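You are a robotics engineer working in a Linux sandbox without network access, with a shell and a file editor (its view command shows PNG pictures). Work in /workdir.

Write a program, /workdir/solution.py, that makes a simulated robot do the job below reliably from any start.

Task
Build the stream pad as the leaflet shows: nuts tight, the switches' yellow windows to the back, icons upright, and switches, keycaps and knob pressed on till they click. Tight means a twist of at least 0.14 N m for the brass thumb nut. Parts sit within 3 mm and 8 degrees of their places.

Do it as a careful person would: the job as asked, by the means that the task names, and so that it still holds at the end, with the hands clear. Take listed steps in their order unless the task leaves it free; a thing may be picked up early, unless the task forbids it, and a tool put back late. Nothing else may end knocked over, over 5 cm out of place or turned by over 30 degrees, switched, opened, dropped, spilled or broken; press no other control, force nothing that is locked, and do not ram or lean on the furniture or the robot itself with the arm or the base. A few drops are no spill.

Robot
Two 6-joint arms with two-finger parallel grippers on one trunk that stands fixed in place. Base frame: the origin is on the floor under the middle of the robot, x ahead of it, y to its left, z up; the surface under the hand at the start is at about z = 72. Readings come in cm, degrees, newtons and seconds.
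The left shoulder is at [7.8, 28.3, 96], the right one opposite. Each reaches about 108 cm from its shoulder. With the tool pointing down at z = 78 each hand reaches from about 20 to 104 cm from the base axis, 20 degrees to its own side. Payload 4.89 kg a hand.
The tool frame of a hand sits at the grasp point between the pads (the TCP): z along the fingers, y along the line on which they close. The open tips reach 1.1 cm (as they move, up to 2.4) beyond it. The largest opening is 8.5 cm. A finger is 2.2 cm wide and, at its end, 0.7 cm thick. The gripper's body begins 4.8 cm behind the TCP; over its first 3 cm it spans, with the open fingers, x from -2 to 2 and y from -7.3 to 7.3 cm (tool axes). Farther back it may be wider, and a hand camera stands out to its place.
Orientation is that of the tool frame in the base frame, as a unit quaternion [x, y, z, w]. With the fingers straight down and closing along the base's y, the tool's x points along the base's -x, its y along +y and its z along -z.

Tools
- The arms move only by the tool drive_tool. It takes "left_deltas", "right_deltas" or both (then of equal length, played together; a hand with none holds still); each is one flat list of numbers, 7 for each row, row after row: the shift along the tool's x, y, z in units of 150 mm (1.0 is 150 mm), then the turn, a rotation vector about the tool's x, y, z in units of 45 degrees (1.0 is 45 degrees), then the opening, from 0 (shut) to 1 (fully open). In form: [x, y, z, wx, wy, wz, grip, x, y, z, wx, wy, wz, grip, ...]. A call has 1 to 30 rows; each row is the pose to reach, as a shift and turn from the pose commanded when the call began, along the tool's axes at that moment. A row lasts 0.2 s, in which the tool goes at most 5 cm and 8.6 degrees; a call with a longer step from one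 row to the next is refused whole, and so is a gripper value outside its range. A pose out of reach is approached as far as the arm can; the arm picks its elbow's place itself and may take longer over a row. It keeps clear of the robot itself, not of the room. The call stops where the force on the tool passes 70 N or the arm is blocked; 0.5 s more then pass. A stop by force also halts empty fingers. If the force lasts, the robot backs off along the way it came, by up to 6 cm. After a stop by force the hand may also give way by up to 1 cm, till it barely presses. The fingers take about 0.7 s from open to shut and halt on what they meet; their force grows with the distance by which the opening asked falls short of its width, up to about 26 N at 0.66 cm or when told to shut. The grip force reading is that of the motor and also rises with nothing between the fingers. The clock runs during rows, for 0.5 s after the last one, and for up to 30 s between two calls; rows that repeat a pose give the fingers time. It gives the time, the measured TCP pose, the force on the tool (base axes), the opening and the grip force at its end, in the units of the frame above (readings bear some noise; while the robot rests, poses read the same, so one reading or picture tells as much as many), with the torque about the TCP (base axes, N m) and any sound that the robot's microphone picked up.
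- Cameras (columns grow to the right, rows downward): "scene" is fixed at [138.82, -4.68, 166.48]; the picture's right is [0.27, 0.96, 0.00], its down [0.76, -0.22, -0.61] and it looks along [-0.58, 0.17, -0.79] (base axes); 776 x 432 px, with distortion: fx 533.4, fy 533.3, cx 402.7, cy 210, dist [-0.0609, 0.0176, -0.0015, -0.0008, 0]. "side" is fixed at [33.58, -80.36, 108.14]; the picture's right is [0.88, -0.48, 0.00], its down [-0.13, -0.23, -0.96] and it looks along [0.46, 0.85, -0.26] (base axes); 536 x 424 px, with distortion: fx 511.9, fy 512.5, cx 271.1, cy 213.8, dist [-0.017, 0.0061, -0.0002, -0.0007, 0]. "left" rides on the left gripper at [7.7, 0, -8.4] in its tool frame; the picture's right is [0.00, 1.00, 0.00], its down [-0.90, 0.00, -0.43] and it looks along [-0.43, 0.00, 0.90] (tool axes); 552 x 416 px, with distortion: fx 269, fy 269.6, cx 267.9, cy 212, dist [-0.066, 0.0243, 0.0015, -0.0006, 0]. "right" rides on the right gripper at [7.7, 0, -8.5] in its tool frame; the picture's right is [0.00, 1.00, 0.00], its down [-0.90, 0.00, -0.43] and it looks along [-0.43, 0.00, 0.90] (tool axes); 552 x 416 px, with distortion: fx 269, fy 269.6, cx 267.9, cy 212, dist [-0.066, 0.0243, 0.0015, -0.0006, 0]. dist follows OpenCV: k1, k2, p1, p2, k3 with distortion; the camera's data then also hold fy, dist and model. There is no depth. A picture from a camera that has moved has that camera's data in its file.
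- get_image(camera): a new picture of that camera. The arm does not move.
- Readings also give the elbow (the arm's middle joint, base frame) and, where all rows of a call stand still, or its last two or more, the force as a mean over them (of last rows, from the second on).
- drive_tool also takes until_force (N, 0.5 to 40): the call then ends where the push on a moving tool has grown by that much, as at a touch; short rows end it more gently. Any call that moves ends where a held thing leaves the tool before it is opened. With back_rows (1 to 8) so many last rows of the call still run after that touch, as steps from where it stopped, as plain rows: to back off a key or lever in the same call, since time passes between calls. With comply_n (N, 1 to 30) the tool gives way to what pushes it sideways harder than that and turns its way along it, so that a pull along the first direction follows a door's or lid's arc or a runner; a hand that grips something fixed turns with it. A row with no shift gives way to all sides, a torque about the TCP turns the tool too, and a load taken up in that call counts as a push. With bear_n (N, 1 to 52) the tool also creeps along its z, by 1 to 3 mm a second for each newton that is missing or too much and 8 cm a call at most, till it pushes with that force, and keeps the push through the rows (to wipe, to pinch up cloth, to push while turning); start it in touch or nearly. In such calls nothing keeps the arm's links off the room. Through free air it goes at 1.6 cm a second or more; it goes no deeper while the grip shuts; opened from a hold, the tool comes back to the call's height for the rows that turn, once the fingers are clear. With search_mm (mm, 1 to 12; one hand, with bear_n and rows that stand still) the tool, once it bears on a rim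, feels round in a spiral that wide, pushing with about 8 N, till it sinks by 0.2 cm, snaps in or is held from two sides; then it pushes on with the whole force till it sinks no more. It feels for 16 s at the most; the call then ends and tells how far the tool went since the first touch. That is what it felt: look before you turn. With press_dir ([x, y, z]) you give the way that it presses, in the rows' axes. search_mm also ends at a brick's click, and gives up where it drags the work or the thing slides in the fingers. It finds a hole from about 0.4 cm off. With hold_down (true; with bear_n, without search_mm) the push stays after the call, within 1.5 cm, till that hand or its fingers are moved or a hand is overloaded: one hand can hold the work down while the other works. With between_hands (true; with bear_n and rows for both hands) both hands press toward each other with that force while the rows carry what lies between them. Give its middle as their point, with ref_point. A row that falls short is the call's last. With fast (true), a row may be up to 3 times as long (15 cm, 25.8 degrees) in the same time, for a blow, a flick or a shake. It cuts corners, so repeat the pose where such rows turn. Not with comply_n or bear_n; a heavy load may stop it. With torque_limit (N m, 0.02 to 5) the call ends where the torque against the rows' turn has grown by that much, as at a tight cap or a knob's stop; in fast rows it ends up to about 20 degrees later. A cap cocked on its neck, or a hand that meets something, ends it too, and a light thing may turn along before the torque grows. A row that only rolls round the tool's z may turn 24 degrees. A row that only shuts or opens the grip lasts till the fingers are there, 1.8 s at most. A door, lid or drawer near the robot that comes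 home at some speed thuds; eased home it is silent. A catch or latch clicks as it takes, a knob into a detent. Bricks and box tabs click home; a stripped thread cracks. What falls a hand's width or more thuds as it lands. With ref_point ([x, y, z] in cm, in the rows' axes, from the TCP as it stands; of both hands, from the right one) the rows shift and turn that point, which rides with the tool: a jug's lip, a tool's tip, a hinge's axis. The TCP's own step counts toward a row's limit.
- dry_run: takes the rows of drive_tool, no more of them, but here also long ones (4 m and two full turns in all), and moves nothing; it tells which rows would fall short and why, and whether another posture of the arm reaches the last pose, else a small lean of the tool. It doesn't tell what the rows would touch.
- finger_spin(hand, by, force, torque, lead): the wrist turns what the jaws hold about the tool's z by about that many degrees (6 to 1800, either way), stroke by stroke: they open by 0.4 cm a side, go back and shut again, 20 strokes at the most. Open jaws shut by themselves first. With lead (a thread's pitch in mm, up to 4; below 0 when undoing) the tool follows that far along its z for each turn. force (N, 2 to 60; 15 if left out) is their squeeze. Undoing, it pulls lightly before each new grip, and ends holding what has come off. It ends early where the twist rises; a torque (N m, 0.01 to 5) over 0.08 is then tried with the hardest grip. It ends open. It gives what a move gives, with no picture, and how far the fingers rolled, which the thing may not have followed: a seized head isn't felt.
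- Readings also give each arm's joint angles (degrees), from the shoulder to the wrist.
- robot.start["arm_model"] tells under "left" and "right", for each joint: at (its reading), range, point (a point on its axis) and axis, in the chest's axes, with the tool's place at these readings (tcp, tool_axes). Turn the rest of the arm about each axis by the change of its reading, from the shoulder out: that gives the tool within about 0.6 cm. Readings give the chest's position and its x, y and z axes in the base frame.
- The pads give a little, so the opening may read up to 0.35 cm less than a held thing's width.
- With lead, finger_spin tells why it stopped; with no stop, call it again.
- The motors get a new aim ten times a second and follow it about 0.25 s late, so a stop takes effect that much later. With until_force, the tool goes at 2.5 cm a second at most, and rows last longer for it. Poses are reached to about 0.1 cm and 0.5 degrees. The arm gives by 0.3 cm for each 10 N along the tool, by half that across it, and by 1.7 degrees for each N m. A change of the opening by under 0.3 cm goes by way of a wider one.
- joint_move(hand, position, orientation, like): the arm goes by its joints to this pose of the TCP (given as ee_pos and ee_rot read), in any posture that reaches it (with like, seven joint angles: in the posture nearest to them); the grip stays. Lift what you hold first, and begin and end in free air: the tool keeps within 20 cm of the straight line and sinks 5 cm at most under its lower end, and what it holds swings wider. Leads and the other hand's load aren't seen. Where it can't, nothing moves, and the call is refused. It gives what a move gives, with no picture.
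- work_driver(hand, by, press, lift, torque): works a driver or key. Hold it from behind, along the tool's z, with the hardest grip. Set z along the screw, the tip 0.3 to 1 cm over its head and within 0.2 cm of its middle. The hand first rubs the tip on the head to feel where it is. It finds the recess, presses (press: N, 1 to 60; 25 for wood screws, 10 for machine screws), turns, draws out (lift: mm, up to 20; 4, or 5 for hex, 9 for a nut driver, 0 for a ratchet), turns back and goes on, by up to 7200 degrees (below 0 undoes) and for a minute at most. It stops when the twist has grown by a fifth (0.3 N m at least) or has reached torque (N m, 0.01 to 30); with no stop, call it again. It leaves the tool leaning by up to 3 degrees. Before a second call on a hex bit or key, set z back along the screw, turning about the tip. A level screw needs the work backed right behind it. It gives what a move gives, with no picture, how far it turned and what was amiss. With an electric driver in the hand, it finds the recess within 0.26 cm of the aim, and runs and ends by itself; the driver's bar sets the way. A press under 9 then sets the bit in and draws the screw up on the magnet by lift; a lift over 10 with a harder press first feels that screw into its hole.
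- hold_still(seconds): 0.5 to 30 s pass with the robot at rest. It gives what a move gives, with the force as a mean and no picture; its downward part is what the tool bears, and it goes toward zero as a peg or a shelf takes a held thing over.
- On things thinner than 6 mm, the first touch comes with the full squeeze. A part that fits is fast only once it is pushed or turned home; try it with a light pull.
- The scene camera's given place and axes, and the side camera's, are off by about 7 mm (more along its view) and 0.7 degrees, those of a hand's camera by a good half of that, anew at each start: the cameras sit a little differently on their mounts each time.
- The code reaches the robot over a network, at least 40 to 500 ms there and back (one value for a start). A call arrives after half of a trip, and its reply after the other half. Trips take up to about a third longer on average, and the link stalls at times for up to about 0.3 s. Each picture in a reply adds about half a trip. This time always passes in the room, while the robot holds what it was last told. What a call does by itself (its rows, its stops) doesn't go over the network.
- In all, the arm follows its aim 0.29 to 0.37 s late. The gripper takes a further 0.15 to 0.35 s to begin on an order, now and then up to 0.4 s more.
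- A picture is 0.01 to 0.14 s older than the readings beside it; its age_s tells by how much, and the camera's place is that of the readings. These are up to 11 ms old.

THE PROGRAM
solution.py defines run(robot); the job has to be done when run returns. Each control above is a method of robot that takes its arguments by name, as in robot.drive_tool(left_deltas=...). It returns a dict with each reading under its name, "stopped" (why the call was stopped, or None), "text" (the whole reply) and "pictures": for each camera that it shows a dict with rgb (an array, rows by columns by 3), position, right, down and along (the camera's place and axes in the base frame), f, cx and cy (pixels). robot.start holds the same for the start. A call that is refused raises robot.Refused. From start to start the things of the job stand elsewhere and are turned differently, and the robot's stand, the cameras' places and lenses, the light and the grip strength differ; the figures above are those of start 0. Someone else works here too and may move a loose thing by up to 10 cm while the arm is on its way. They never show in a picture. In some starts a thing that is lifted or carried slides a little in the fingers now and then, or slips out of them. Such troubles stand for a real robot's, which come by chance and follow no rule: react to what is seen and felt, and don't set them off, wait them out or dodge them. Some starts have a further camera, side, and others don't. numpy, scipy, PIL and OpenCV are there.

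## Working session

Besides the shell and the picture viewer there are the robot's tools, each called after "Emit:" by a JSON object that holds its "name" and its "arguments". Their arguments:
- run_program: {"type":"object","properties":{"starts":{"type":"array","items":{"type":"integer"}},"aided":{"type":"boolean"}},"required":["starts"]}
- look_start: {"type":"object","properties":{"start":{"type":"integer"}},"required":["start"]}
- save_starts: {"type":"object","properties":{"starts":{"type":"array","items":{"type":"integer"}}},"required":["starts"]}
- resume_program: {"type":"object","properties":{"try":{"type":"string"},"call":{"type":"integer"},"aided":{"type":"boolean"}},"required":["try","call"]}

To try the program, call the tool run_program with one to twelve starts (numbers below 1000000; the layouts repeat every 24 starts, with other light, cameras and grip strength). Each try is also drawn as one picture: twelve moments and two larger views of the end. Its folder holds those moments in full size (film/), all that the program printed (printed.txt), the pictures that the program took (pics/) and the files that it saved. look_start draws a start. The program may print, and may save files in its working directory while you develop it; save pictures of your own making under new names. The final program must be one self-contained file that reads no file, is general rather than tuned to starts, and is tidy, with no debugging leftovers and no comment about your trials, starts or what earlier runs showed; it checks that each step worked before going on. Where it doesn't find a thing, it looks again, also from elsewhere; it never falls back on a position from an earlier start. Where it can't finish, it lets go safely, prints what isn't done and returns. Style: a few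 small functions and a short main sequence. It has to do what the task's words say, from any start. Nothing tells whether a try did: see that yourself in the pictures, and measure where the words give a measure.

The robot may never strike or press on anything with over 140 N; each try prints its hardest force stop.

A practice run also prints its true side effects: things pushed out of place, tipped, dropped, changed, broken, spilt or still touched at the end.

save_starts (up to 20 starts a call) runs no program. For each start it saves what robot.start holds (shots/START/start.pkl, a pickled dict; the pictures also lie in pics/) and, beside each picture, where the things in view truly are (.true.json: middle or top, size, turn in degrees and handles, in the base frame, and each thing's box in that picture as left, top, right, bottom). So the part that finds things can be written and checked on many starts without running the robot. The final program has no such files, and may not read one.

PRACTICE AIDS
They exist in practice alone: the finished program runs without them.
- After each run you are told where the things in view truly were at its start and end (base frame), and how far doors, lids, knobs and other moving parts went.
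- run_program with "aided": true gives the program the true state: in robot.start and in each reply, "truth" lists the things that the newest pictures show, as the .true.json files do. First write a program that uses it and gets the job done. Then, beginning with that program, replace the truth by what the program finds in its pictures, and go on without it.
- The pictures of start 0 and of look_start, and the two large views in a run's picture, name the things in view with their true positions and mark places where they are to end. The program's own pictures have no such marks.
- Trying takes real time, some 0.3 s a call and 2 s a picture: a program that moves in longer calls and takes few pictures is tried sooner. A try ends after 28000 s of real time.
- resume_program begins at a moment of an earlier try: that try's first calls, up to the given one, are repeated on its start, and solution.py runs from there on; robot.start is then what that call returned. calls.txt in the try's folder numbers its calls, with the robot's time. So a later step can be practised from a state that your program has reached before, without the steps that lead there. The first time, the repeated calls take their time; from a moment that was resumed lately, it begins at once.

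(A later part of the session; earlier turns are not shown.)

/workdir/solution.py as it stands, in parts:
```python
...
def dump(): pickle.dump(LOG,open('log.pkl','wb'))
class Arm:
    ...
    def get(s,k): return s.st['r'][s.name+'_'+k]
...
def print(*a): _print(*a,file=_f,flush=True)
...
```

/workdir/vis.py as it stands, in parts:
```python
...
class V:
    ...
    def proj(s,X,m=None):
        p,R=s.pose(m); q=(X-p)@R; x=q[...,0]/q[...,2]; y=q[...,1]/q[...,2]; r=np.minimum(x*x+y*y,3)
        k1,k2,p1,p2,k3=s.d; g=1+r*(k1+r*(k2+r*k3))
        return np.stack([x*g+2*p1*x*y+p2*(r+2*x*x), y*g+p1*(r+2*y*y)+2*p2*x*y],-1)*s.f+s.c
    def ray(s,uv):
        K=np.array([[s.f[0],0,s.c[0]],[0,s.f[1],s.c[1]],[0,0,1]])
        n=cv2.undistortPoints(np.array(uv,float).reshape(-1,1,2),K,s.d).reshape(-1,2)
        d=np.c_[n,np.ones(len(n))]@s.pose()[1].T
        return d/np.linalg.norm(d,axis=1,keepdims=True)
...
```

```bash
mkdir -p /workdir/src; cd /workdir; cat > src/a_base.py <<'E'
"""Builds the stream pad: three layers, two nuts, seven switches, seven keycaps and the knob.

Lengths are in cm and angles in degrees, in the robot's base frame. A pose is a pair (place, axes).
"""
import itertools

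import cv2
import numpy as np
from scipy.optimize import least_squares
from scipy.spatial.transform import Rotation

X, Y, Z = np.eye(3)
DOWN = np.diag([-1.0, 1.0, -1.0])


class Trouble(Exception):
    """A step went wrong in a way that another attempt may mend."""


def turn(vector):
    """The rotation matrix of a rotation vector in degrees."""
    return Rotation.from_rotvec(vector, degrees=True).as_matrix()


def turn_vector(matrix):
    return Rotation.from_matrix(matrix).as_rotvec(degrees=True)


def unit(v):
    return v / np.maximum(np.linalg.norm(v, axis=-1, keepdims=True), 1e-9)


def wrap(angle):
    return (angle + 180) % 360 - 180


def angle_between(a, b):
    return np.degrees(np.arccos(np.clip(np.sum(unit(a) * unit(b), axis=-1), -1, 1)))


def swing(a, b):
    """The rotation vector of the shortest turn from direction a to direction b."""
    return unit(np.cross(a, b)) * angle_between(a, b)


def heading(axes):
    return np.degrees(np.arctan2(axes[1, 0], axes[0, 0]))


def tool_axes(yaw, pitch=0.0):
    """Fingers down and turned by yaw; a positive pitch points them away from the hand's camera."""
    return turn(yaw * Z) @ turn(-pitch * Y) @ DOWN


def lean_and_yaw(axes):
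    lean = swing(-Z, axes[:, 2])
    return lean, heading(turn(-lean) @ axes @ DOWN)
E
cat > src/b_hand.py <<'E'


# ---------------------------------------------------------------- the arms

FULL_OPENING = 8.5


def tip_reach(opening):
    """How far the fingertips stand beyond the TCP at this opening."""
    return np.interp(opening, [0, 1.7, 3.0, 4.2, 5.5, 7.0, 8.5], [2.41, 2.44, 2.35, 2.2, 1.97, 1.6, 1.08])


class Hand:
    """One arm: its kinematics, its moves and its camera."""

    def __init__(self, robot, name):
        self.robot, self.name, self.reply = robot, name, robot.start
        model = robot.start["arm_model"][name]
        point, axis = np.array(model["point"]), np.array(model["axis"])
        self.base = point[0] + robot.start["chest position"]
        self.span = sum(np.linalg.norm(np.cross(point[b] - point[a], axis[1])) for a, b in ((1, 3), (3, 4)))
        self.offset = (point[5] - point[0]) @ axis[1]
        self.wrist = abs((point[6] - point[5]) @ axis[5])
        self.length = abs((model["tcp"] - point[5]) @ axis[6])
        self.aim = self.pose
        self.opening = FULL_OPENING

    def read(self, key):
        return np.array(self.reply[f"{self.name}_{key}"])

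    @property
    def pose(self):
        return self.read("ee_pos"), Rotation.from_quat(self.read("ee_rot")).as_matrix()

    @property
    def width(self):
        return float(self.read("grip_width"))

    def posture(self, place, axes):
        """The stretch that the arm has left at a pose, its heading and the wrist's roll."""
        wrist = place - self.length * axes[:, 2] - self.base
        pan = np.arctan2(wrist[1], wrist[0]) - np.arcsin(np.clip(self.offset / np.hypot(*wrist[:2]), -1, 1))
        side = np.array([-np.sin(pan), np.cos(pan), 0])
        link = unit(np.cross(axes[:, 2], side))
        slack = self.span - np.linalg.norm(wrist - self.wrist * link - self.offset * side)
        return slack, np.degrees(pan), np.degrees(np.arctan2(-link @ axes[:, 1], -link @ axes[:, 0]))

    def reaches(self, place, axes, margin=0.6):
        slack, pan, roll = self.posture(place, axes)
        sideways = abs(axes[:, 2] @ turn(pan * Z)[:, 1])
        return slack > margin and abs(roll) < 170 and sideways < 0.88

    def drive(self, poses, **options):
        """Play poses as rows. Returns why the call ended early, if it did."""
        place, axes = self.aim
        rows = [np.r_[axes.T @ (p - place) / 15, turn_vector(axes.T @ a) / 45, self.opening / FULL_OPENING]
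                for p, a in poses]
        self.reply = self.robot.drive_tool(**{self.name + "_deltas": np.ravel(rows).tolist()}, **options)
        short = self.reply["stopped"] or ("out of reach" if "out of reach" in self.reply["text"] else None)
        self.aim = self.pose if short or "bear_n" in options else poses[-1]
        return short

    def line(self, place, axes, step=4.8, sweep=8.4):
        """Poses along a straight line; the wrist rolls the way round that its joint allows."""
        start, start_axes = self.aim
        (lean0, yaw0), (lean1, yaw1) = lean_and_yaw(start_axes), lean_and_yaw(axes)
        (_, pan0, roll0), (_, pan1, roll1) = self.posture(*self.aim), self.posture(place, axes)
        expected = roll1 - roll0 + pan1 - pan0
        spin = expected + wrap(yaw1 - yaw0 - expected)
        lean = np.linalg.norm(lean1 - lean0)
        count = int(max(np.linalg.norm(place - start) / step, (abs(spin) + lean) / sweep)) + 1
        return [(start + (place - start) * u, turn(lean0 + (lean1 - lean0) * u) @ tool_axes(yaw0 + spin * u))
                for u in np.arange(1, count + 1) / count]

    def move(self, place=None, axes=None, brisk=False):
        place = self.aim[0] if place is None else np.array(place, float)
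        axes = self.aim[1] if axes is None else axes
        poses = self.line(place, axes, 7, 18) if brisk else self.line(place, axes)
        for first in range(0, len(poses), 30):
            short = self.drive(poses[first:first + 30], **({"fast": True} if brisk else {}))
            if short:
                raise Trouble(f"{self.name} hand: {short}")

    def grip(self, opening):
        self.opening = float(np.clip(opening, 0, FULL_OPENING))
        self.drive([self.aim])

    def settle(self, place, axes, within=0.04):
        """Move to a pose and take out what the arm misses it by."""
        self.move(place, axes)
        for _ in range(3):
            miss = place - self.pose[0]
            if np.abs(miss).max() < within:
                break
            self.move(self.aim[0] + miss * 0.8)

    def feel(self, shift, force, step=0.2):
        """Move until something pushes back. Returns whether it did."""
        return bool(self.drive(self.line(self.aim[0] + shift, self.aim[1], step), until_force=force))
E
cat > dbg.py <<'E'


# ==== development harness
import pickle as _pickle, time as _time, traceback as _tb
np.set_printoptions(suppress=True,precision=2,linewidth=220)
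_F=open('log.txt','w'); _LOG=[]; _T0=_time.time()
def log(*a): print(*a,file=_F,flush=True)
def keep(tag,**k): _LOG.append(dict(tag=tag,**k))
class Spy:
    def __init__(s,robot):
        s._r=robot; s.start=robot.start; s.Refused=robot.Refused; s.last=robot.start; s.n=0; s.truth=robot.start.get('truth'); s.w={}
        if 'arm_model' not in s.start or 'left_ee_pos' not in s.start:
            s.start={**robot.hold_still(seconds=.5),'arm_model':robot.start.get('arm_model') or _ARM}
    def __getattr__(s,name):
        def call(**k):
            r=getattr(s._r,name)(**k); s.n+=1
            if name=='get_image':
                s.truth=r.get('truth')
                keep('pic',n=s.n,cam=k['camera'],pic=r['pictures'][k['camera']],truth=s.truth,r={a:b for a,b in s.last.items() if a not in('pictures','truth','text')}); log(s.n,'pic',k['camera'])
            elif name!='dry_run':
                s.last=r
                h=k.get('hand') or ('left' if 'left_deltas' in k else 'right')
                extra=[l[:130] for l in r['text'].split('\n') if not l.startswith(('t:','left_','right_','chest')) and 'joints allow' not in l and 'changed by as much' not in l]
                opts={a:b for a,b in k.items() if not a.endswith('deltas') and a not in('fast','hand')}
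                F=np.array(r[h+'_contact_force']); w=r[h+'_grip_width']
                mark='!' if extra or opts or r['stopped'] or np.linalg.norm(F)>3 or abs(w-s.w.get(h,w))>.05 else ' '
                s.w[h]=w
                log(s.n,mark,h[0],'t%.0f'%r['t'],opts or '',np.array(r[h+'_ee_pos']),'F',F,'w',w,'STOP' if r['stopped'] else '',*extra)
            return r
        return call
def truth(robot,name,near,cam='scene'):
    if cam: robot.get_image(camera=cam); _LOG.pop()
    ts=robot.truth['things'] if isinstance(robot.truth,dict) else robot.truth
    t=min((t for t in ts if name in t['name']),key=lambda t:np.linalg.norm(np.array(t['centre'][:2])-near[:2]))
    log('! TRUTH',name,t['centre'],t['yaw'],t['tilt'],t['foot_top_z'])
    return t
_run=run
def run(robot):
    try: _run(Spy(robot))
    except Exception:
        log('! '+_tb.format_exc()); print(_tb.format_exc()[-600:])
    finally:
        log('! wall %.0f cpu %.0f'%(_time.time()-_T0,_time.process_time())); _pickle.dump(_LOG,open('log.pkl','wb'))
E
cat > mk.sh <<'E'
#!/bin/bash
# usage: mk.sh experiment.py  -> solution.py with the development harness
cd /workdir
python3 -c "
import pickle;print('_ARM=',pickle.load(open('shots/0/start.pkl','rb'))['arm_model'])" > tmp/arm.py
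cat src/*.py $1 tmp/arm.py dbg.py > solution.py; python3 -m py_compile solution.py; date
E
chmod +x mk.sh
cat > last.sh <<'E'
#!/bin/bash
cd /workdir; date; d=${1:-$(ls -d runs/* | tail -1)}; echo $d; grep -a '!' $d/log.txt | cut -c1-${2:-170}
E
chmod +x last.sh
cat > e1.py <<'E'
def run(robot):
    L,R=Hand(robot,'left'),Hand(robot,'right')
    log('!',L.posture(*L.pose),L.read('joint angles'),R.posture(*R.pose),R.read('joint angles'))
    L.move([70,40,95],DOWN,True)
    def pick(A,name,near,ztip,g=2.8):
        c=np.array(truth(robot,name,near)['centre']); A.opening=g; A.move([*c[:2],79],DOWN,True)
        t=truth(robot,name,c,A.name); c=np.array(t['centre']); yaw=wrap(t['yaw']+90)
        A.move([*c[:2],78],tool_axes(yaw),True); A.settle(np.r_[c[:2],t['foot_top_z'][0]+ztip+2.44],tool_axes(yaw)); A.grip(0); robot.get_image(camera=A.name)
        A.move([*c[:2],79.5])
    def put(name,xy,yaw,z,n=5):
        R.move([*xy,81],tool_axes(yaw)); R.settle(np.r_[xy,z+1],tool_axes(yaw)); robot.get_image(camera='right'); truth(robot,name,xy,None)
        R.feel(-2*Z,3); truth(robot,name,xy,'right')
        for i in range(n):
            R.drive(R.line(R.aim[0]-.3*Z,R.aim[1],.16)+[(R.aim[0]-.3*Z,R.aim[1])]*2)
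            if 'click' in R.reply['text']: break
        truth(robot,name,xy,'right')
        R.move(R.pose[0]); R.grip(R.width+.45); R.move([*xy,82]); robot.get_image(camera='right'); truth(robot,name,xy,None)
    pick(R,'switch',[93,-10.4],.7); put('swap switch',[74.95,5.05],0,74.66+.7+2.44)
    pick(R,'switch',[88.7,-38.3],.7); put('swap switch',[77.35,5.05],0,74.66+.7+2.44)
    pick(R,'green',[79.2,-17.9],.45,3); put('green',[74.95,5.05],0,75.9+.45+2.44)
    pick(R,'red',[71.1,-34.2],.45,3); put('red',[77.35,5.05],0,75.9+.45+2.44)
E
./mk.sh e1.py; python3 - <<'E'
import pickle,sys
sys.path.insert(0,'.')
exec(open('src/a_base.py').read()+open('src/b_hand.py').read())
class Rb: start=pickle.load(open('shots/0/start.pkl','rb'))
H={n:Hand(Rb,n) for n in('left','right')}
for l in pickle.load(open('runs/004_start0/log.pkl','rb'))[::4]:
    h=H[l['cam']]; h.reply=l['r']; print(np.round(h.posture(*h.pose),1),h.read('joint angles'))
print(h.span,h.offset,h.wrist,h.length)
E
```

```text
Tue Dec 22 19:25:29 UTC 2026
[17.3  0.6 -0.6] [ -0.7  41.6   0.   76.1 117.5  90.   -0.7]
[15.4 -0.6 90.5] [  0.7  43.9   0.   71.7 115.6  90.   90.6]
[ 16.9   1.7 -47. ] [ -1.7  42.    0.   75.3 117.2  90.  -47. ]
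[ 17.1   4.4 -64.4] [ -4.4  35.3   0.   75.5 110.8  89.9 -64.4]
[ 23.9  27.  -25.5] [ 27.   36.9   0.   90.  144.9  98.8  25.4]
[  9.8  20.  110.2] [  20.    50.1    0.    56.8  107.    90.  -110.2]
[   1.6   31.4 -125.2] [ 31.4  72.7   0.   22.5  78.5 115.2 125.3]
[ 13.3  23.6 -23.7] [ 23.6  38.8   0.   66.3 105.2  90.1  23.7]
[25.3 -0.3  0.4] [ -0.2  35.8   0.   92.7 148.5  90.   -0.3]
81.69847311082097 13.399557 9.999042000000001 24.210998
```

Emit:
{"name": "resume_program", "arguments": {"try": "runs/008_start0", "call": 125, "aided": true}}

```text
start 0: the program ran to its end; ended at 317 s after 111 calls; force stops 0; side effects: none; picture: runs/011_start0/film.png
truly, at the start (base frame, cm): pad circuit board middle [71.7, 29.5, 74.8], turned -90.0 degrees; plate foam middle [80.7, 29.5, 74.1], turned -90.0 degrees; switch plate middle [89.7, 29.5, 74.0], turned -90.0 degrees; brass thumb nut middle [96.5, 13.2, 73.6], turned 162.0 degrees; brass thumb nut middle [89.1, 18.5, 73.6], turned 162.0 degrees; hot swap switch middle [88.7, -38.3, 72.8], turned 12.0 degrees; hot swap switch middle [94.2, -30.5, 73.7], turned -167.0 degrees; hot swap switch middle [80.5, -24.8, 73.7], turned 144.0 degrees; hot swap switch middle [93.0, -10.4, 73.7], turned 143.0 degrees; hot swap switch middle [63.6, -28.3, 72.8], turned 163.0 degrees; hot swap switch middle [94.4, 2.8, 73.7], turned 178.0 degrees; hot swap switch middle [98.9, -19.0, 72.8], turned -23.0 degrees; red icon keycap middle [71.1, -34.2, 73.4], turned 67.0 degrees; orange icon keycap middle [102.2, 10.9, 72.5], turned 179.0 degrees; yellow icon keycap middle [66.8, 6.3, 73.4], turned 79.0 degrees; green icon keycap middle [79.2, -17.9, 73.4], turned 143.0 degrees
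truly, at the end (base frame, cm): pad circuit board middle [76.2, 1.5, 75.4], turned -90.0 degrees; plate foam middle [76.2, 1.5, 74.8], turned -90.0 degrees; switch plate middle [76.2, 1.5, 75.1], turned -90.0 degrees; brass thumb nut middle [96.5, 13.2, 73.6], turned 162.0 degrees; brass thumb nut middle [76.2, 8.5, 75.8], turned -165.0 degrees; hot swap switch middle [77.4, 5.1, 75.5], turned -90.0 degrees; hot swap switch middle [94.2, -30.5, 73.7], turned -167.0 degrees; hot swap switch middle [80.5, -24.8, 73.7], turned 144.0 degrees; hot swap switch middle [75.0, 5.1, 75.4], turned -90.0 degrees; hot swap switch middle [63.6, -28.3, 72.8], turned 163.0 degrees; hot swap switch middle [94.4, 2.8, 73.7], turned 178.0 degrees; hot swap switch middle [98.9, -19.0, 72.8], turned -23.0 degrees; red icon keycap middle [77.4, 5.1, 76.3], turned -89.0 degrees; orange icon keycap middle [102.2, 10.9, 72.5], turned 179.0 degrees; yellow icon keycap middle [66.8, 6.3, 73.4], turned 79.0 degrees; green icon keycap middle [75.0, 5.1, 76.3], turned -90.0 degrees
```

```bash
cd /workdir; ./last.sh
```

```text
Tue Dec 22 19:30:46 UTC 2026
runs/011_start0
! (np.float64(0.1119183684685936), np.float64(-19.80602741713565), np.float64(-168.68115537852154)) [  19.8   78.5    0.     4.8   64.3   94.3 -168.6] (np.float64(42.8884
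! TRUTH switch [93.0, -10.4, 73.7] 143.0 0 [72.9, 74.5]
! TRUTH switch [93.0, -10.4, 73.7] 143.0 0 [72.9, 74.5]
10 ! r t194  [ 92.99 -10.39  76.13] F [ 0.8 -0.4 -0.5] w 1.35 
! TRUTH swap switch [75.0, 5.0, 76.4] -90.0 1 [75.6, 77.2]
17 ! r t204 {'until_force': 3} [74.94  5.04 77.93] F [-1.  -0.3 -5.1] w 1.35 STOP heard: snap
! TRUTH swap switch [75.0, 5.0, 75.5] -90.0 0 [74.7, 76.3]
20 ! r t207  [74.97  5.05 77.92] F [-2.3 -0.3  5.8] w 1.35 
21 ! r t209  [74.98  5.05 77.92] F [-5.4 -0.9  9.1] w 1.35 
22 ! r t210  [74.97  5.04 77.91] F [-6.5  0.4 15.7] w 1.35 
23 ! r t212  [74.97  5.05 77.91] F [-5.8 -3.2 21. ] w 1.35 
! TRUTH swap switch [75.0, 5.1, 75.5] -90.0 0 [74.7, 76.2]
25 ! r t213  [74.93  4.98 78.07] F [-0.4  1.8 -4.7] w 1.35 
26 ! r t215  [74.94  5.02 78.14] F [ 0.4  0.1 -0.5] w 1.75 
! TRUTH swap switch [75.0, 5.0, 75.5] -91.0 0 [74.7, 76.2]
! TRUTH switch [88.7, -38.3, 72.8] 12.0 0 [72.0, 73.6]
30 ! r t219  [ 88.38 -38.16  79.13] F [-0.9 -0.5  0.5] w 2.76 
! TRUTH switch [88.7, -38.3, 72.8] 12.0 0 [72.0, 73.6]
37 ! r t226  [ 88.71 -38.34  75.14] F [ 0.3  0.6 -0.1] w 1.39 
! TRUTH swap switch [77.3, 5.0, 76.5] -90.0 0 [75.7, 77.3]
46 ! r t238 {'until_force': 3} [77.41  5.   77.81] F [ 1.6 -0.4 -2.3] w 1.39 STOP heard: snap
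! TRUTH swap switch [77.4, 5.0, 75.5] -90.0 0 [74.7, 76.2]
48 ! r t239  [77.41  5.   77.81] F [ 1.3 -1.7  2.6] w 1.39 
49 ! r t241  [77.4   5.   77.81] F [ 0.8 -1.2  7.3] w 1.39 
50 ! r t243  [77.4   5.   77.81] F [-1.2 -2.7 12.1] w 1.39 
51 ! r t244  [77.4   5.01 77.81] F [-2.8 -4.  19.3] w 1.39 
52 ! r t246  [77.41  5.01 77.81] F [-6.6 -4.5 26.4] w 1.39 
! TRUTH swap switch [77.4, 5.0, 75.5] -90.0 0 [74.7, 76.2]
55 ! r t249  [77.42  5.03 77.82] F [ 0.8 -0.1 -0.5] w 1.86 
! TRUTH swap switch [77.4, 5.0, 75.5] -90.0 0 [74.7, 76.2]
! TRUTH green [79.2, -17.9, 73.4] 143.0 0 [72.9, 73.8]
59 ! r t253  [ 79.28 -17.82  79.34] F [0.3 0.4 0.1] w 2.99 
! TRUTH green [79.2, -17.9, 73.4] 143.0 0 [72.9, 73.8]
64 ! r t260  [ 79.2  -17.91  75.8 ] F [0.8 0.9 0. ] w 1.55 
! TRUTH green [75.0, 5.0, 77.3] -90.0 0 [76.9, 77.8]
73 ! r t271 {'until_force': 3} [74.97  5.06 78.74] F [-0.6 -0.2 -1.3] w 1.55 STOP heard: snap
! TRUTH green [75.0, 5.0, 76.3] -90.0 0 [75.9, 76.8]
75 ! r t273  [74.97  5.06 78.73] F [-1.5  0.   4.4] w 1.55 
76 ! r t275  [75.    5.08 78.73] F [-5.8 -4.1 12.6] w 1.55 
77 ! r t276  [74.98  5.07 78.73] F [-5.2 -3.5 16.2] w 1.55 
78 ! r t278  [75.07  5.11 78.71] F [-6.2 -2.  21.8] w 1.55  heard: pop
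79 ! r t279  [75.08  5.12 78.71] F [-6.1 -2.7 27.5] w 1.55 
! TRUTH green [75.1, 5.1, 76.3] -90.0 0 [75.8, 76.8]
82 ! r t282  [75.17  5.17 78.74] F [ 0.7  0.2 -1. ] w 1.97 
! TRUTH green [75.0, 5.1, 76.3] -90.0 0 [75.8, 76.8]
! TRUTH red [71.1, -34.2, 73.4] 67.0 0 [72.9, 73.8]
86 ! r t286  [ 71.18 -34.11  78.91] F [-0.7  0.9  0.5] w 2.94 
! TRUTH red [71.1, -34.2, 73.4] 67.0 0 [72.9, 73.8]
92 ! r t293  [ 71.05 -34.21  75.83] F [0.  0.5 0.2] w 1.54 
! TRUTH red [77.3, 5.1, 77.4] -90.0 1 [76.9, 77.9]
100 ! r t304 {'until_force': 3} [77.46  5.08 78.76] F [ 1.4 -1.5 -1.2] w 1.54 STOP heard: snap
! TRUTH red [77.4, 5.0, 76.3] -90.0 0 [75.9, 76.8]
102 ! r t306  [77.46  5.08 78.76] F [ 1.  -4.4  3.9] w 1.54 
103 ! r t307  [77.46  5.09 78.76] F [-0.9 -4.   8.9] w 1.54 
104 ! r t309  [77.47  5.1  78.75] F [-2.5 -4.9 17.4] w 1.54 
105 ! r t311  [77.47  5.1  78.75] F [-3.7 -6.2 21.5] w 1.54 
106 ! r t312  [77.47  5.11 78.75] F [-4.5 -5.7 25.7] w 1.54 
! TRUTH red [77.4, 5.1, 76.3] -90.0 0 [75.8, 76.8]
108 ! r t313  [77.45  5.11 78.76] F [ 3.5 -2.2 -2.3] w 1.54 
109 ! r t315  [77.43  5.12 78.76] F [ 0.5  0.1 -0.5] w 1.95 
! TRUTH red [77.4, 5.1, 76.3] -89.0 0 [75.9, 76.8]
! wall 255 cpu 1
```

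```bash
cd /workdir; cat > t1.py <<'E'
from vis import *
L=pickle.load(open('runs/005_start0/log.pkl','rb'))
def tri(obs):
    A=np.zeros((3,3));b=np.zeros(3)
    for v,u in obs:
        d=v.ray([u])[0];M=np.eye(3)-np.outer(d,d);A+=M;b+=M@v.pose()[0]
    return np.linalg.solve(A,b)
obs=[]
for i,(x,y) in ((28,(716-540,948-810)),(29,(994-810,1002-810)),(30,(1248-1080,988-810))):
    v=V(L[i]['pic']); v.m=np.r_[0.254,0.083,0.225,np.radians([0.031,0.126,0.121])]
    obs.append((v,v.proj(np.array([93.4,-21.2,73.6]))+(np.array([x,y])-134.5)/3))
print(tri(obs))
E
python3 t1.py; tail -1 runs/011_start0/calls.txt
cat > e1.py <<'E'
def run(robot):
    L,R=Hand(robot,'left'),Hand(robot,'right')
    def pull(n=8,d=.15):
        for i in range(n):
            R.drive([(R.aim[0]+d*Z,R.aim[1])]*2)
            if 'heard' in R.reply['text'] or (i>1 and R.read('contact_force')[2]>-2): break
    for xy in ([75.03,5.1],[77.4,5.08]):
        R.opening=2.15; R.move([*xy,82],tool_axes(90)); R.settle(np.r_[xy,78.76],tool_axes(90)); R.grip(0); pull(); truth(robot,'keycap',xy,'right')
        R.move([*xy,80]); R.settle(np.r_[xy,79.7],tool_axes(90)); R.feel(-1.5*Z,3)
        if xy[0]>76:
          for off in ([.1,0],[0,.1],[.15,0],[0,.15],[.22,0]):
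            pull(); log('! OFF',off); R.move([*xy,79.7]); R.settle(np.r_[np.add(xy,off),79.7],tool_axes(90)); R.feel(-1.5*Z,3); truth(robot,'keycap',xy,'right')
            if 'heard' not in R.reply['text']:
                R.drive([R.aim]*3,bear_n=10,search_mm=3); truth(robot,'keycap',xy,'right')
        R.grip(2.15); R.move([*xy,82])
    c=np.array([94.2,-30.5,72.9]); R.opening=2.6; R.move([*c[:2],78],tool_axes(-77),True); R.settle(c+[0,0,3.14],tool_axes(-77)); R.grip(0); R.move([*c[:2],80])
    xy=np.array([77.38,.27]); R.move([*xy,81],tool_axes(0))
    for off,yaw in (([.08,0],0),([0,.08],0),([.15,0],0),([0,-.15],0),([0,0],5),([.25,.1],0)):
        log('! OFF',off,yaw); R.settle(np.r_[xy+off,78.8],tool_axes(yaw)); R.feel(-1.5*Z,3); h='heard' in R.reply['text']; truth(robot,'swap switch',xy,'right')
        if not h: R.drive([R.aim]*3,bear_n=10,search_mm=3); truth(robot,'swap switch',xy,'right')
        pull(d=.25); R.move([*xy,78.8])
    R.settle(np.r_[xy,78.8],tool_axes(0)); R.feel(-1.5*Z,3); R.grip(2); R.move([*xy,82])
    c=np.array([93.85,-21.85,72.9]); R.opening=3.2; R.move([*c[:2],78],DOWN,True); R.settle(c+[0,0,3.1],DOWN); R.grip(0); robot.get_image(camera='right'); R.move([*c[:2],80])
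    xy=np.array([77.38,-2.13]); R.move([*xy,81],tool_axes(90)); R.settle(np.r_[xy,80],tool_axes(90)); robot.get_image(camera='right'); R.feel(-2.5*Z,3)
    for i in range(4):
        if 'heard' in R.reply['text']: break
        R.drive([(R.aim[0]-.3*Z,R.aim[1])]*3)
    R.grip(2.6); R.move([*xy,82]); robot.get_image(camera='right')
E
./mk.sh e1.py
```

```text
[ 92.813 -20.739  74.632]
236 316.5 s get_image
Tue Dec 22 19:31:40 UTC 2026
```

```bash
cd /workdir && ls && cat src/a_base.py src/b_hand.py && cat e1.py && cat dbg.py mk.sh last.sh
```

```text
__pycache__
base.py
dbg.py
e1.py
last.sh
mk.sh
pics
runs
shots
solution.py
src
start0
t1.py
t2.py
t3.py
tmp
tools.py
vis.py
"""Builds the stream pad: three layers, two nuts, seven switches, seven keycaps and the knob.

Lengths are in cm and angles in degrees, in the robot's base frame. A pose is a pair (place, axes).
"""
import itertools

import cv2
import numpy as np
from scipy.optimize import least_squares
from scipy.spatial.transform import Rotation

X, Y, Z = np.eye(3)
DOWN = np.diag([-1.0, 1.0, -1.0])


class Trouble(Exception):
    """A step went wrong in a way that another attempt may mend."""


def turn(vector):
    """The rotation matrix of a rotation vector in degrees."""
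    return Rotation.from_rotvec(vector, degrees=True).as_matrix()


def turn_vector(matrix):
    return Rotation.from_matrix(matrix).as_rotvec(degrees=True)


def unit(v):
    return v / np.maximum(np.linalg.norm(v, axis=-1, keepdims=True), 1e-9)


def wrap(angle):
    return (angle + 180) % 360 - 180


def angle_between(a, b):
    return np.degrees(np.arccos(np.clip(np.sum(unit(a) * unit(b), axis=-1), -1, 1)))


def swing(a, b):
    """The rotation vector of the shortest turn from direction a to direction b."""
    return unit(np.cross(a, b)) * angle_between(a, b)


def heading(axes):
    return np.degrees(np.arctan2(axes[1, 0], axes[0, 0]))


def tool_axes(yaw, pitch=0.0):
    """Fingers down and turned by yaw; a positive pitch points them away from the hand's camera."""
    return turn(yaw * Z) @ turn(-pitch * Y) @ DOWN


def lean_and_yaw(axes):
    lean = swing(-Z, axes[:, 2])
    return lean, heading(turn(-lean) @ axes @ DOWN)


# ---------------------------------------------------------------- the arms

FULL_OPENING = 8.5


def tip_reach(opening):
    """How far the fingertips stand beyond the TCP at this opening."""
    return np.interp(opening, [0, 1.7, 3.0, 4.2, 5.5, 7.0, 8.5], [2.41, 2.44, 2.35, 2.2, 1.97, 1.6, 1.08])


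class Hand:
    """One arm: its kinematics, its moves and its camera."""

    def __init__(self, robot, name):
        self.robot, self.name, self.reply = robot, name, robot.start
        model = robot.start["arm_model"][name]
        point, axis = np.array(model["point"]), np.array(model["axis"])
        self.base = point[0] + robot.start["chest position"]
        self.span = sum(np.linalg.norm(np.cross(point[b] - point[a], axis[1])) for a, b in ((1, 3), (3, 4)))
        self.offset = (point[5] - point[0]) @ axis[1]
        self.wrist = abs((point[6] - point[5]) @ axis[5])
        self.length = abs((model["tcp"] - point[5]) @ axis[6])
        self.aim = self.pose
        self.opening = FULL_OPENING

    def read(self, key):
        return np.array(self.reply[f"{self.name}_{key}"])

    @property
    def pose(self):
        return self.read("ee_pos"), Rotation.from_quat(self.read("ee_rot")).as_matrix()

    @property
    def width(self):
        return float(self.read("grip_width"))

    def posture(self, place, axes):
        """The stretch that the arm has left at a pose, its heading and the wrist's roll."""
        wrist = place - self.length * axes[:, 2] - self.base
        pan = np.arctan2(wrist[1], wrist[0]) - np.arcsin(np.clip(self.offset / np.hypot(*wrist[:2]), -1, 1))
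        side = np.array([-np.sin(pan), np.cos(pan), 0])
        link = unit(np.cross(axes[:, 2], side))
        slack = self.span - np.linalg.norm(wrist - self.wrist * link - self.offset * side)
        return slack, np.degrees(pan), np.degrees(np.arctan2(-link @ axes[:, 1], -link @ axes[:, 0]))

    def reaches(self, place, axes, margin=0.6):
        slack, pan, roll = self.posture(place, axes)
        sideways = abs(axes[:, 2] @ turn(pan * Z)[:, 1])
        return slack > margin and abs(roll) < 170 and sideways < 0.88

    def drive(self, poses, **options):
        """Play poses as rows. Returns why the call ended early, if it did."""
        place, axes = self.aim
        rows = [np.r_[axes.T @ (p - place) / 15, turn_vector(axes.T @ a) / 45, self.opening / FULL_OPENING]
                for p, a in poses]
        self.reply = self.robot.drive_tool(**{self.name + "_deltas": np.ravel(rows).tolist()}, **options)
        short = self.reply["stopped"] or ("out of reach" if "out of reach" in self.reply["text"] else None)
        self.aim = self.pose if short or "bear_n" in options else poses[-1]
        return short

    def line(self, place, axes, step=4.8, sweep=8.4):
        """Poses along a straight line; the wrist rolls the way round that its joint allows."""
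        start, start_axes = self.aim
        (lean0, yaw0), (lean1, yaw1) = lean_and_yaw(start_axes), lean_and_yaw(axes)
        (_, pan0, roll0), (_, pan1, roll1) = self.posture(*self.aim), self.posture(place, axes)
        expected = roll1 - roll0 + pan1 - pan0
        spin = expected + wrap(yaw1 - yaw0 - expected)
        lean = np.linalg.norm(lean1 - lean0)
        count = int(max(np.linalg.norm(place - start) / step, (abs(spin) + lean) / sweep)) + 1
        return [(start + (place - start) * u, turn(lean0 + (lean1 - lean0) * u) @ tool_axes(yaw0 + spin * u))
                for u in np.arange(1, count + 1) / count]

    def move(self, place=None, axes=None, brisk=False):
        place = self.aim[0] if place is None else np.array(place, float)
        axes = self.aim[1] if axes is None else axes
        poses = self.line(place, axes, 7, 18) if brisk else self.line(place, axes)
        for first in range(0, len(poses), 30):
            short = self.drive(poses[first:first + 30], **({"fast": True} if brisk else {}))
            if short:
                raise Trouble(f"{self.name} hand: {short}")

    def grip(self, opening):
        self.opening = float(np.clip(opening, 0, FULL_OPENING))
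        self.drive([self.aim])

    def settle(self, place, axes, within=0.04):
        """Move to a pose and take out what the arm misses it by."""
        self.move(place, axes)
        for _ in range(3):
            miss = place - self.pose[0]
            if np.abs(miss).max() < within:
                break
            self.move(self.aim[0] + miss * 0.8)

    def feel(self, shift, force, step=0.2):
        """Move until something pushes back. Returns whether it did."""
        return bool(self.drive(self.line(self.aim[0] + shift, self.aim[1], step), until_force=force))
def run(robot):
    L,R=Hand(robot,'left'),Hand(robot,'right')
    def pull(n=8,d=.15):
        for i in range(n):
            R.drive([(R.aim[0]+d*Z,R.aim[1])]*2)
            if 'heard' in R.reply['text'] or (i>1 and R.read('contact_force')[2]>-2): break
    for xy in ([75.03,5.1],[77.4,5.08]):
        R.opening=2.15; R.move([*xy,82],tool_axes(90)); R.settle(np.r_[xy,78.76],tool_axes(90)); R.grip(0); pull(); truth(robot,'keycap',xy,'right')
        R.move([*xy,80]); R.settle(np.r_[xy,79.7],tool_axes(90)); R.feel(-1.5*Z,3)
        if xy[0]>76:
          for off in ([.1,0],[0,.1],[.15,0],[0,.15],[.22,0]):
            pull(); log('! OFF',off); R.move([*xy,79.7]); R.settle(np.r_[np.add(xy,off),79.7],tool_axes(90)); R.feel(-1.5*Z,3); truth(robot,'keycap',xy,'right')
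            if 'heard' not in R.reply['text']:
                R.drive([R.aim]*3,bear_n=10,search_mm=3); truth(robot,'keycap',xy,'right')
        R.grip(2.15); R.move([*xy,82])
    c=np.array([94.2,-30.5,72.9]); R.opening=2.6; R.move([*c[:2],78],tool_axes(-77),True); R.settle(c+[0,0,3.14],tool_axes(-77)); R.grip(0); R.move([*c[:2],80])
    xy=np.array([77.38,.27]); R.move([*xy,81],tool_axes(0))
    for off,yaw in (([.08,0],0),([0,.08],0),([.15,0],0),([0,-.15],0),([0,0],5),([.25,.1],0)):
        log('! OFF',off,yaw); R.settle(np.r_[xy+off,78.8],tool_axes(yaw)); R.feel(-1.5*Z,3); h='heard' in R.reply['text']; truth(robot,'swap switch',xy,'right')
        if not h: R.drive([R.aim]*3,bear_n=10,search_mm=3); truth(robot,'swap switch',xy,'right')
        pull(d=.25); R.move([*xy,78.8])
    R.settle(np.r_[xy,78.8],tool_axes(0)); R.feel(-1.5*Z,3); R.grip(2); R.move([*xy,82])
    c=np.array([93.85,-21.85,72.9]); R.opening=3.2; R.move([*c[:2],78],DOWN,True); R.settle(c+[0,0,3.1],DOWN); R.grip(0); robot.get_image(camera='right'); R.move([*c[:2],80])
    xy=np.array([77.38,-2.13]); R.move([*xy,81],tool_axes(90)); R.settle(np.r_[xy,80],tool_axes(90)); robot.get_image(camera='right'); R.feel(-2.5*Z,3)
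    for i in range(4):
        if 'heard' in R.reply['text']: break
        R.drive([(R.aim[0]-.3*Z,R.aim[1])]*3)
    R.grip(2.6); R.move([*xy,82]); robot.get_image(camera='right')


# ==== development harness
import pickle as _pickle, time as _time, traceback as _tb
np.set_printoptions(suppress=True,precision=2,linewidth=220)
_F=open('log.txt','w'); _LOG=[]; _T0=_time.time()
def log(*a): print(*a,file=_F,flush=True)
def keep(tag,**k): _LOG.append(dict(tag=tag,**k))
class Spy:
    def __init__(s,robot):
        s._r=robot; s.start=robot.start; s.Refused=robot.Refused; s.last=robot.start; s.n=0; s.truth=robot.start.get('truth'); s.w={}
        if 'arm_model' not in s.start or 'left_ee_pos' not in s.start:
            s.start={**robot.hold_still(seconds=.5),'arm_model':robot.start.get('arm_model') or _ARM}
    def __getattr__(s,name):
        def call(**k):
            r=getattr(s._r,name)(**k); s.n+=1
            if name=='get_image':
                s.truth=r.get('truth')
                keep('pic',n=s.n,cam=k['camera'],pic=r['pictures'][k['camera']],truth=s.truth,r={a:b for a,b in s.last.items() if a not in('pictures','truth','text')}); log(s.n,'pic',k['camera'])
            elif name!='dry_run':
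                s.last=r
                h=k.get('hand') or ('left' if 'left_deltas' in k else 'right')
                extra=[l[:130] for l in r['text'].split('\n') if not l.startswith(('t:','left_','right_','chest')) and 'joints allow' not in l and 'changed by as much' not in l]
                opts={a:b for a,b in k.items() if not a.endswith('deltas') and a not in('fast','hand')}
                F=np.array(r[h+'_contact_force']); w=r[h+'_grip_width']
                mark='!' if extra or opts or r['stopped'] or np.linalg.norm(F)>3 or abs(w-s.w.get(h,w))>.05 else ' '
                s.w[h]=w
                log(s.n,mark,h[0],'t%.0f'%r['t'],opts or '',np.array(r[h+'_ee_pos']),'F',F,'w',w,'STOP' if r['stopped'] else '',*extra)
            return r
        return call
def truth(robot,name,near,cam='scene'):
    if cam: robot.get_image(camera=cam); _LOG.pop()
    ts=robot.truth['things'] if isinstance(robot.truth,dict) else robot.truth
    t=min((t for t in ts if name in t['name']),key=lambda t:np.linalg.norm(np.array(t['centre'][:2])-near[:2]))
    log('! TRUTH',name,t['centre'],t['yaw'],t['tilt'],t['foot_top_z'])
    return t
_run=run
def run(robot):
    try: _run(Spy(robot))
    except Exception:
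        log('! '+_tb.format_exc()); print(_tb.format_exc()[-600:])
    finally:
        log('! wall %.0f cpu %.0f'%(_time.time()-_T0,_time.process_time())); _pickle.dump(_LOG,open('log.pkl','wb'))
#!/bin/bash
# usage: mk.sh experiment.py  -> solution.py with the development harness
cd /workdir
python3 -c "
import pickle;print('_ARM=',pickle.load(open('shots/0/start.pkl','rb'))['arm_model'])" > tmp/arm.py
cat src/*.py $1 tmp/arm.py dbg.py > solution.py; python3 -m py_compile solution.py; date
#!/bin/bash
cd /workdir; date; d=${1:-$(ls -d runs/* | tail -1)}; echo $d; grep -a '!' $d/log.txt | cut -c1-${2:-170}
```

```bash
cd /workdir && sed -i 's/\[93.85,-21.85,72.9\]/[92.81,-20.74,72.9]/' e1.py && ./mk.sh e1.py
```

```text
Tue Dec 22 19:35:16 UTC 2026
```

Emit:
{"name": "resume_program", "arguments": {"try": "runs/011_start0", "call": 236, "aided": true}}

```text
start 0: the program ran to its end; ended at 658 s after 203 calls; force stops 0; side effects: none; picture: runs/012_start0/film.png
truly, at the start (base frame, cm): pad circuit board middle [71.7, 29.5, 74.8], turned -90.0 degrees; plate foam middle [80.7, 29.5, 74.1], turned -90.0 degrees; switch plate middle [89.7, 29.5, 74.0], turned -90.0 degrees; brass thumb nut middle [96.5, 13.2, 73.6], turned 162.0 degrees; brass thumb nut middle [89.1, 18.5, 73.6], turned 162.0 degrees; hot swap switch middle [88.7, -38.3, 72.8], turned 12.0 degrees; hot swap switch middle [94.2, -30.5, 73.7], turned -167.0 degrees; hot swap switch middle [80.5, -24.8, 73.7], turned 144.0 degrees; hot swap switch middle [93.0, -10.4, 73.7], turned 143.0 degrees; hot swap switch middle [63.6, -28.3, 72.8], turned 163.0 degrees; hot swap switch middle [94.4, 2.8, 73.7], turned 178.0 degrees; hot swap switch middle [98.9, -19.0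, 72.8], turned -23.0 degrees; red icon keycap middle [71.1, -34.2, 73.4], turned 67.0 degrees; orange icon keycap middle [102.2, 10.9, 72.5], turned 179.0 degrees; yellow icon keycap middle [66.8, 6.3, 73.4], turned 79.0 degrees; green icon keycap middle [79.2, -17.9, 73.4], turned 143.0 degrees
truly, at the end (base frame, cm): pad circuit board middle [77.0, 1.3, 75.4], turned -89.0 degrees; plate foam middle [77.0, 1.3, 74.8], turned -89.0 degrees; switch plate middle [77.0, 1.4, 75.1], turned -89.0 degrees; brass thumb nut middle [96.5, 13.2, 73.6], turned 162.0 degrees; brass thumb nut middle [77.0, 8.4, 75.8], turned -164.0 degrees; hot swap switch middle [79.0, 6.1, 76.0], turned -87.0 degrees; hot swap switch middle [78.3, 0.2, 75.5], turned -88.0 degrees; hot swap switch middle [80.5, -24.8, 73.7], turned 144.0 degrees; hot swap switch middle [75.8, 5.0, 75.6], turned -89.0 degrees; hot swap switch middle [63.6, -28.3, 72.8], turned 163.0 degrees; hot swap switch middle [94.4, 2.8, 73.7], turned 178.0 degrees; hot swap switch middle [98.9, -19.0, 72.8], turned -23.0 degrees; red icon keycap middle [78.2, 6.1, 76.1], turned -87.0 degrees; orange icon keycap middle [102.2, 10.9, 72.5], turned 179.0 degrees; yellow icon keycap middle [66.8, 6.3, 73.4], turned 79.0 degrees; green icon keycap middle [75.8, 5.0, 76.5], turned -88.0 degrees
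```

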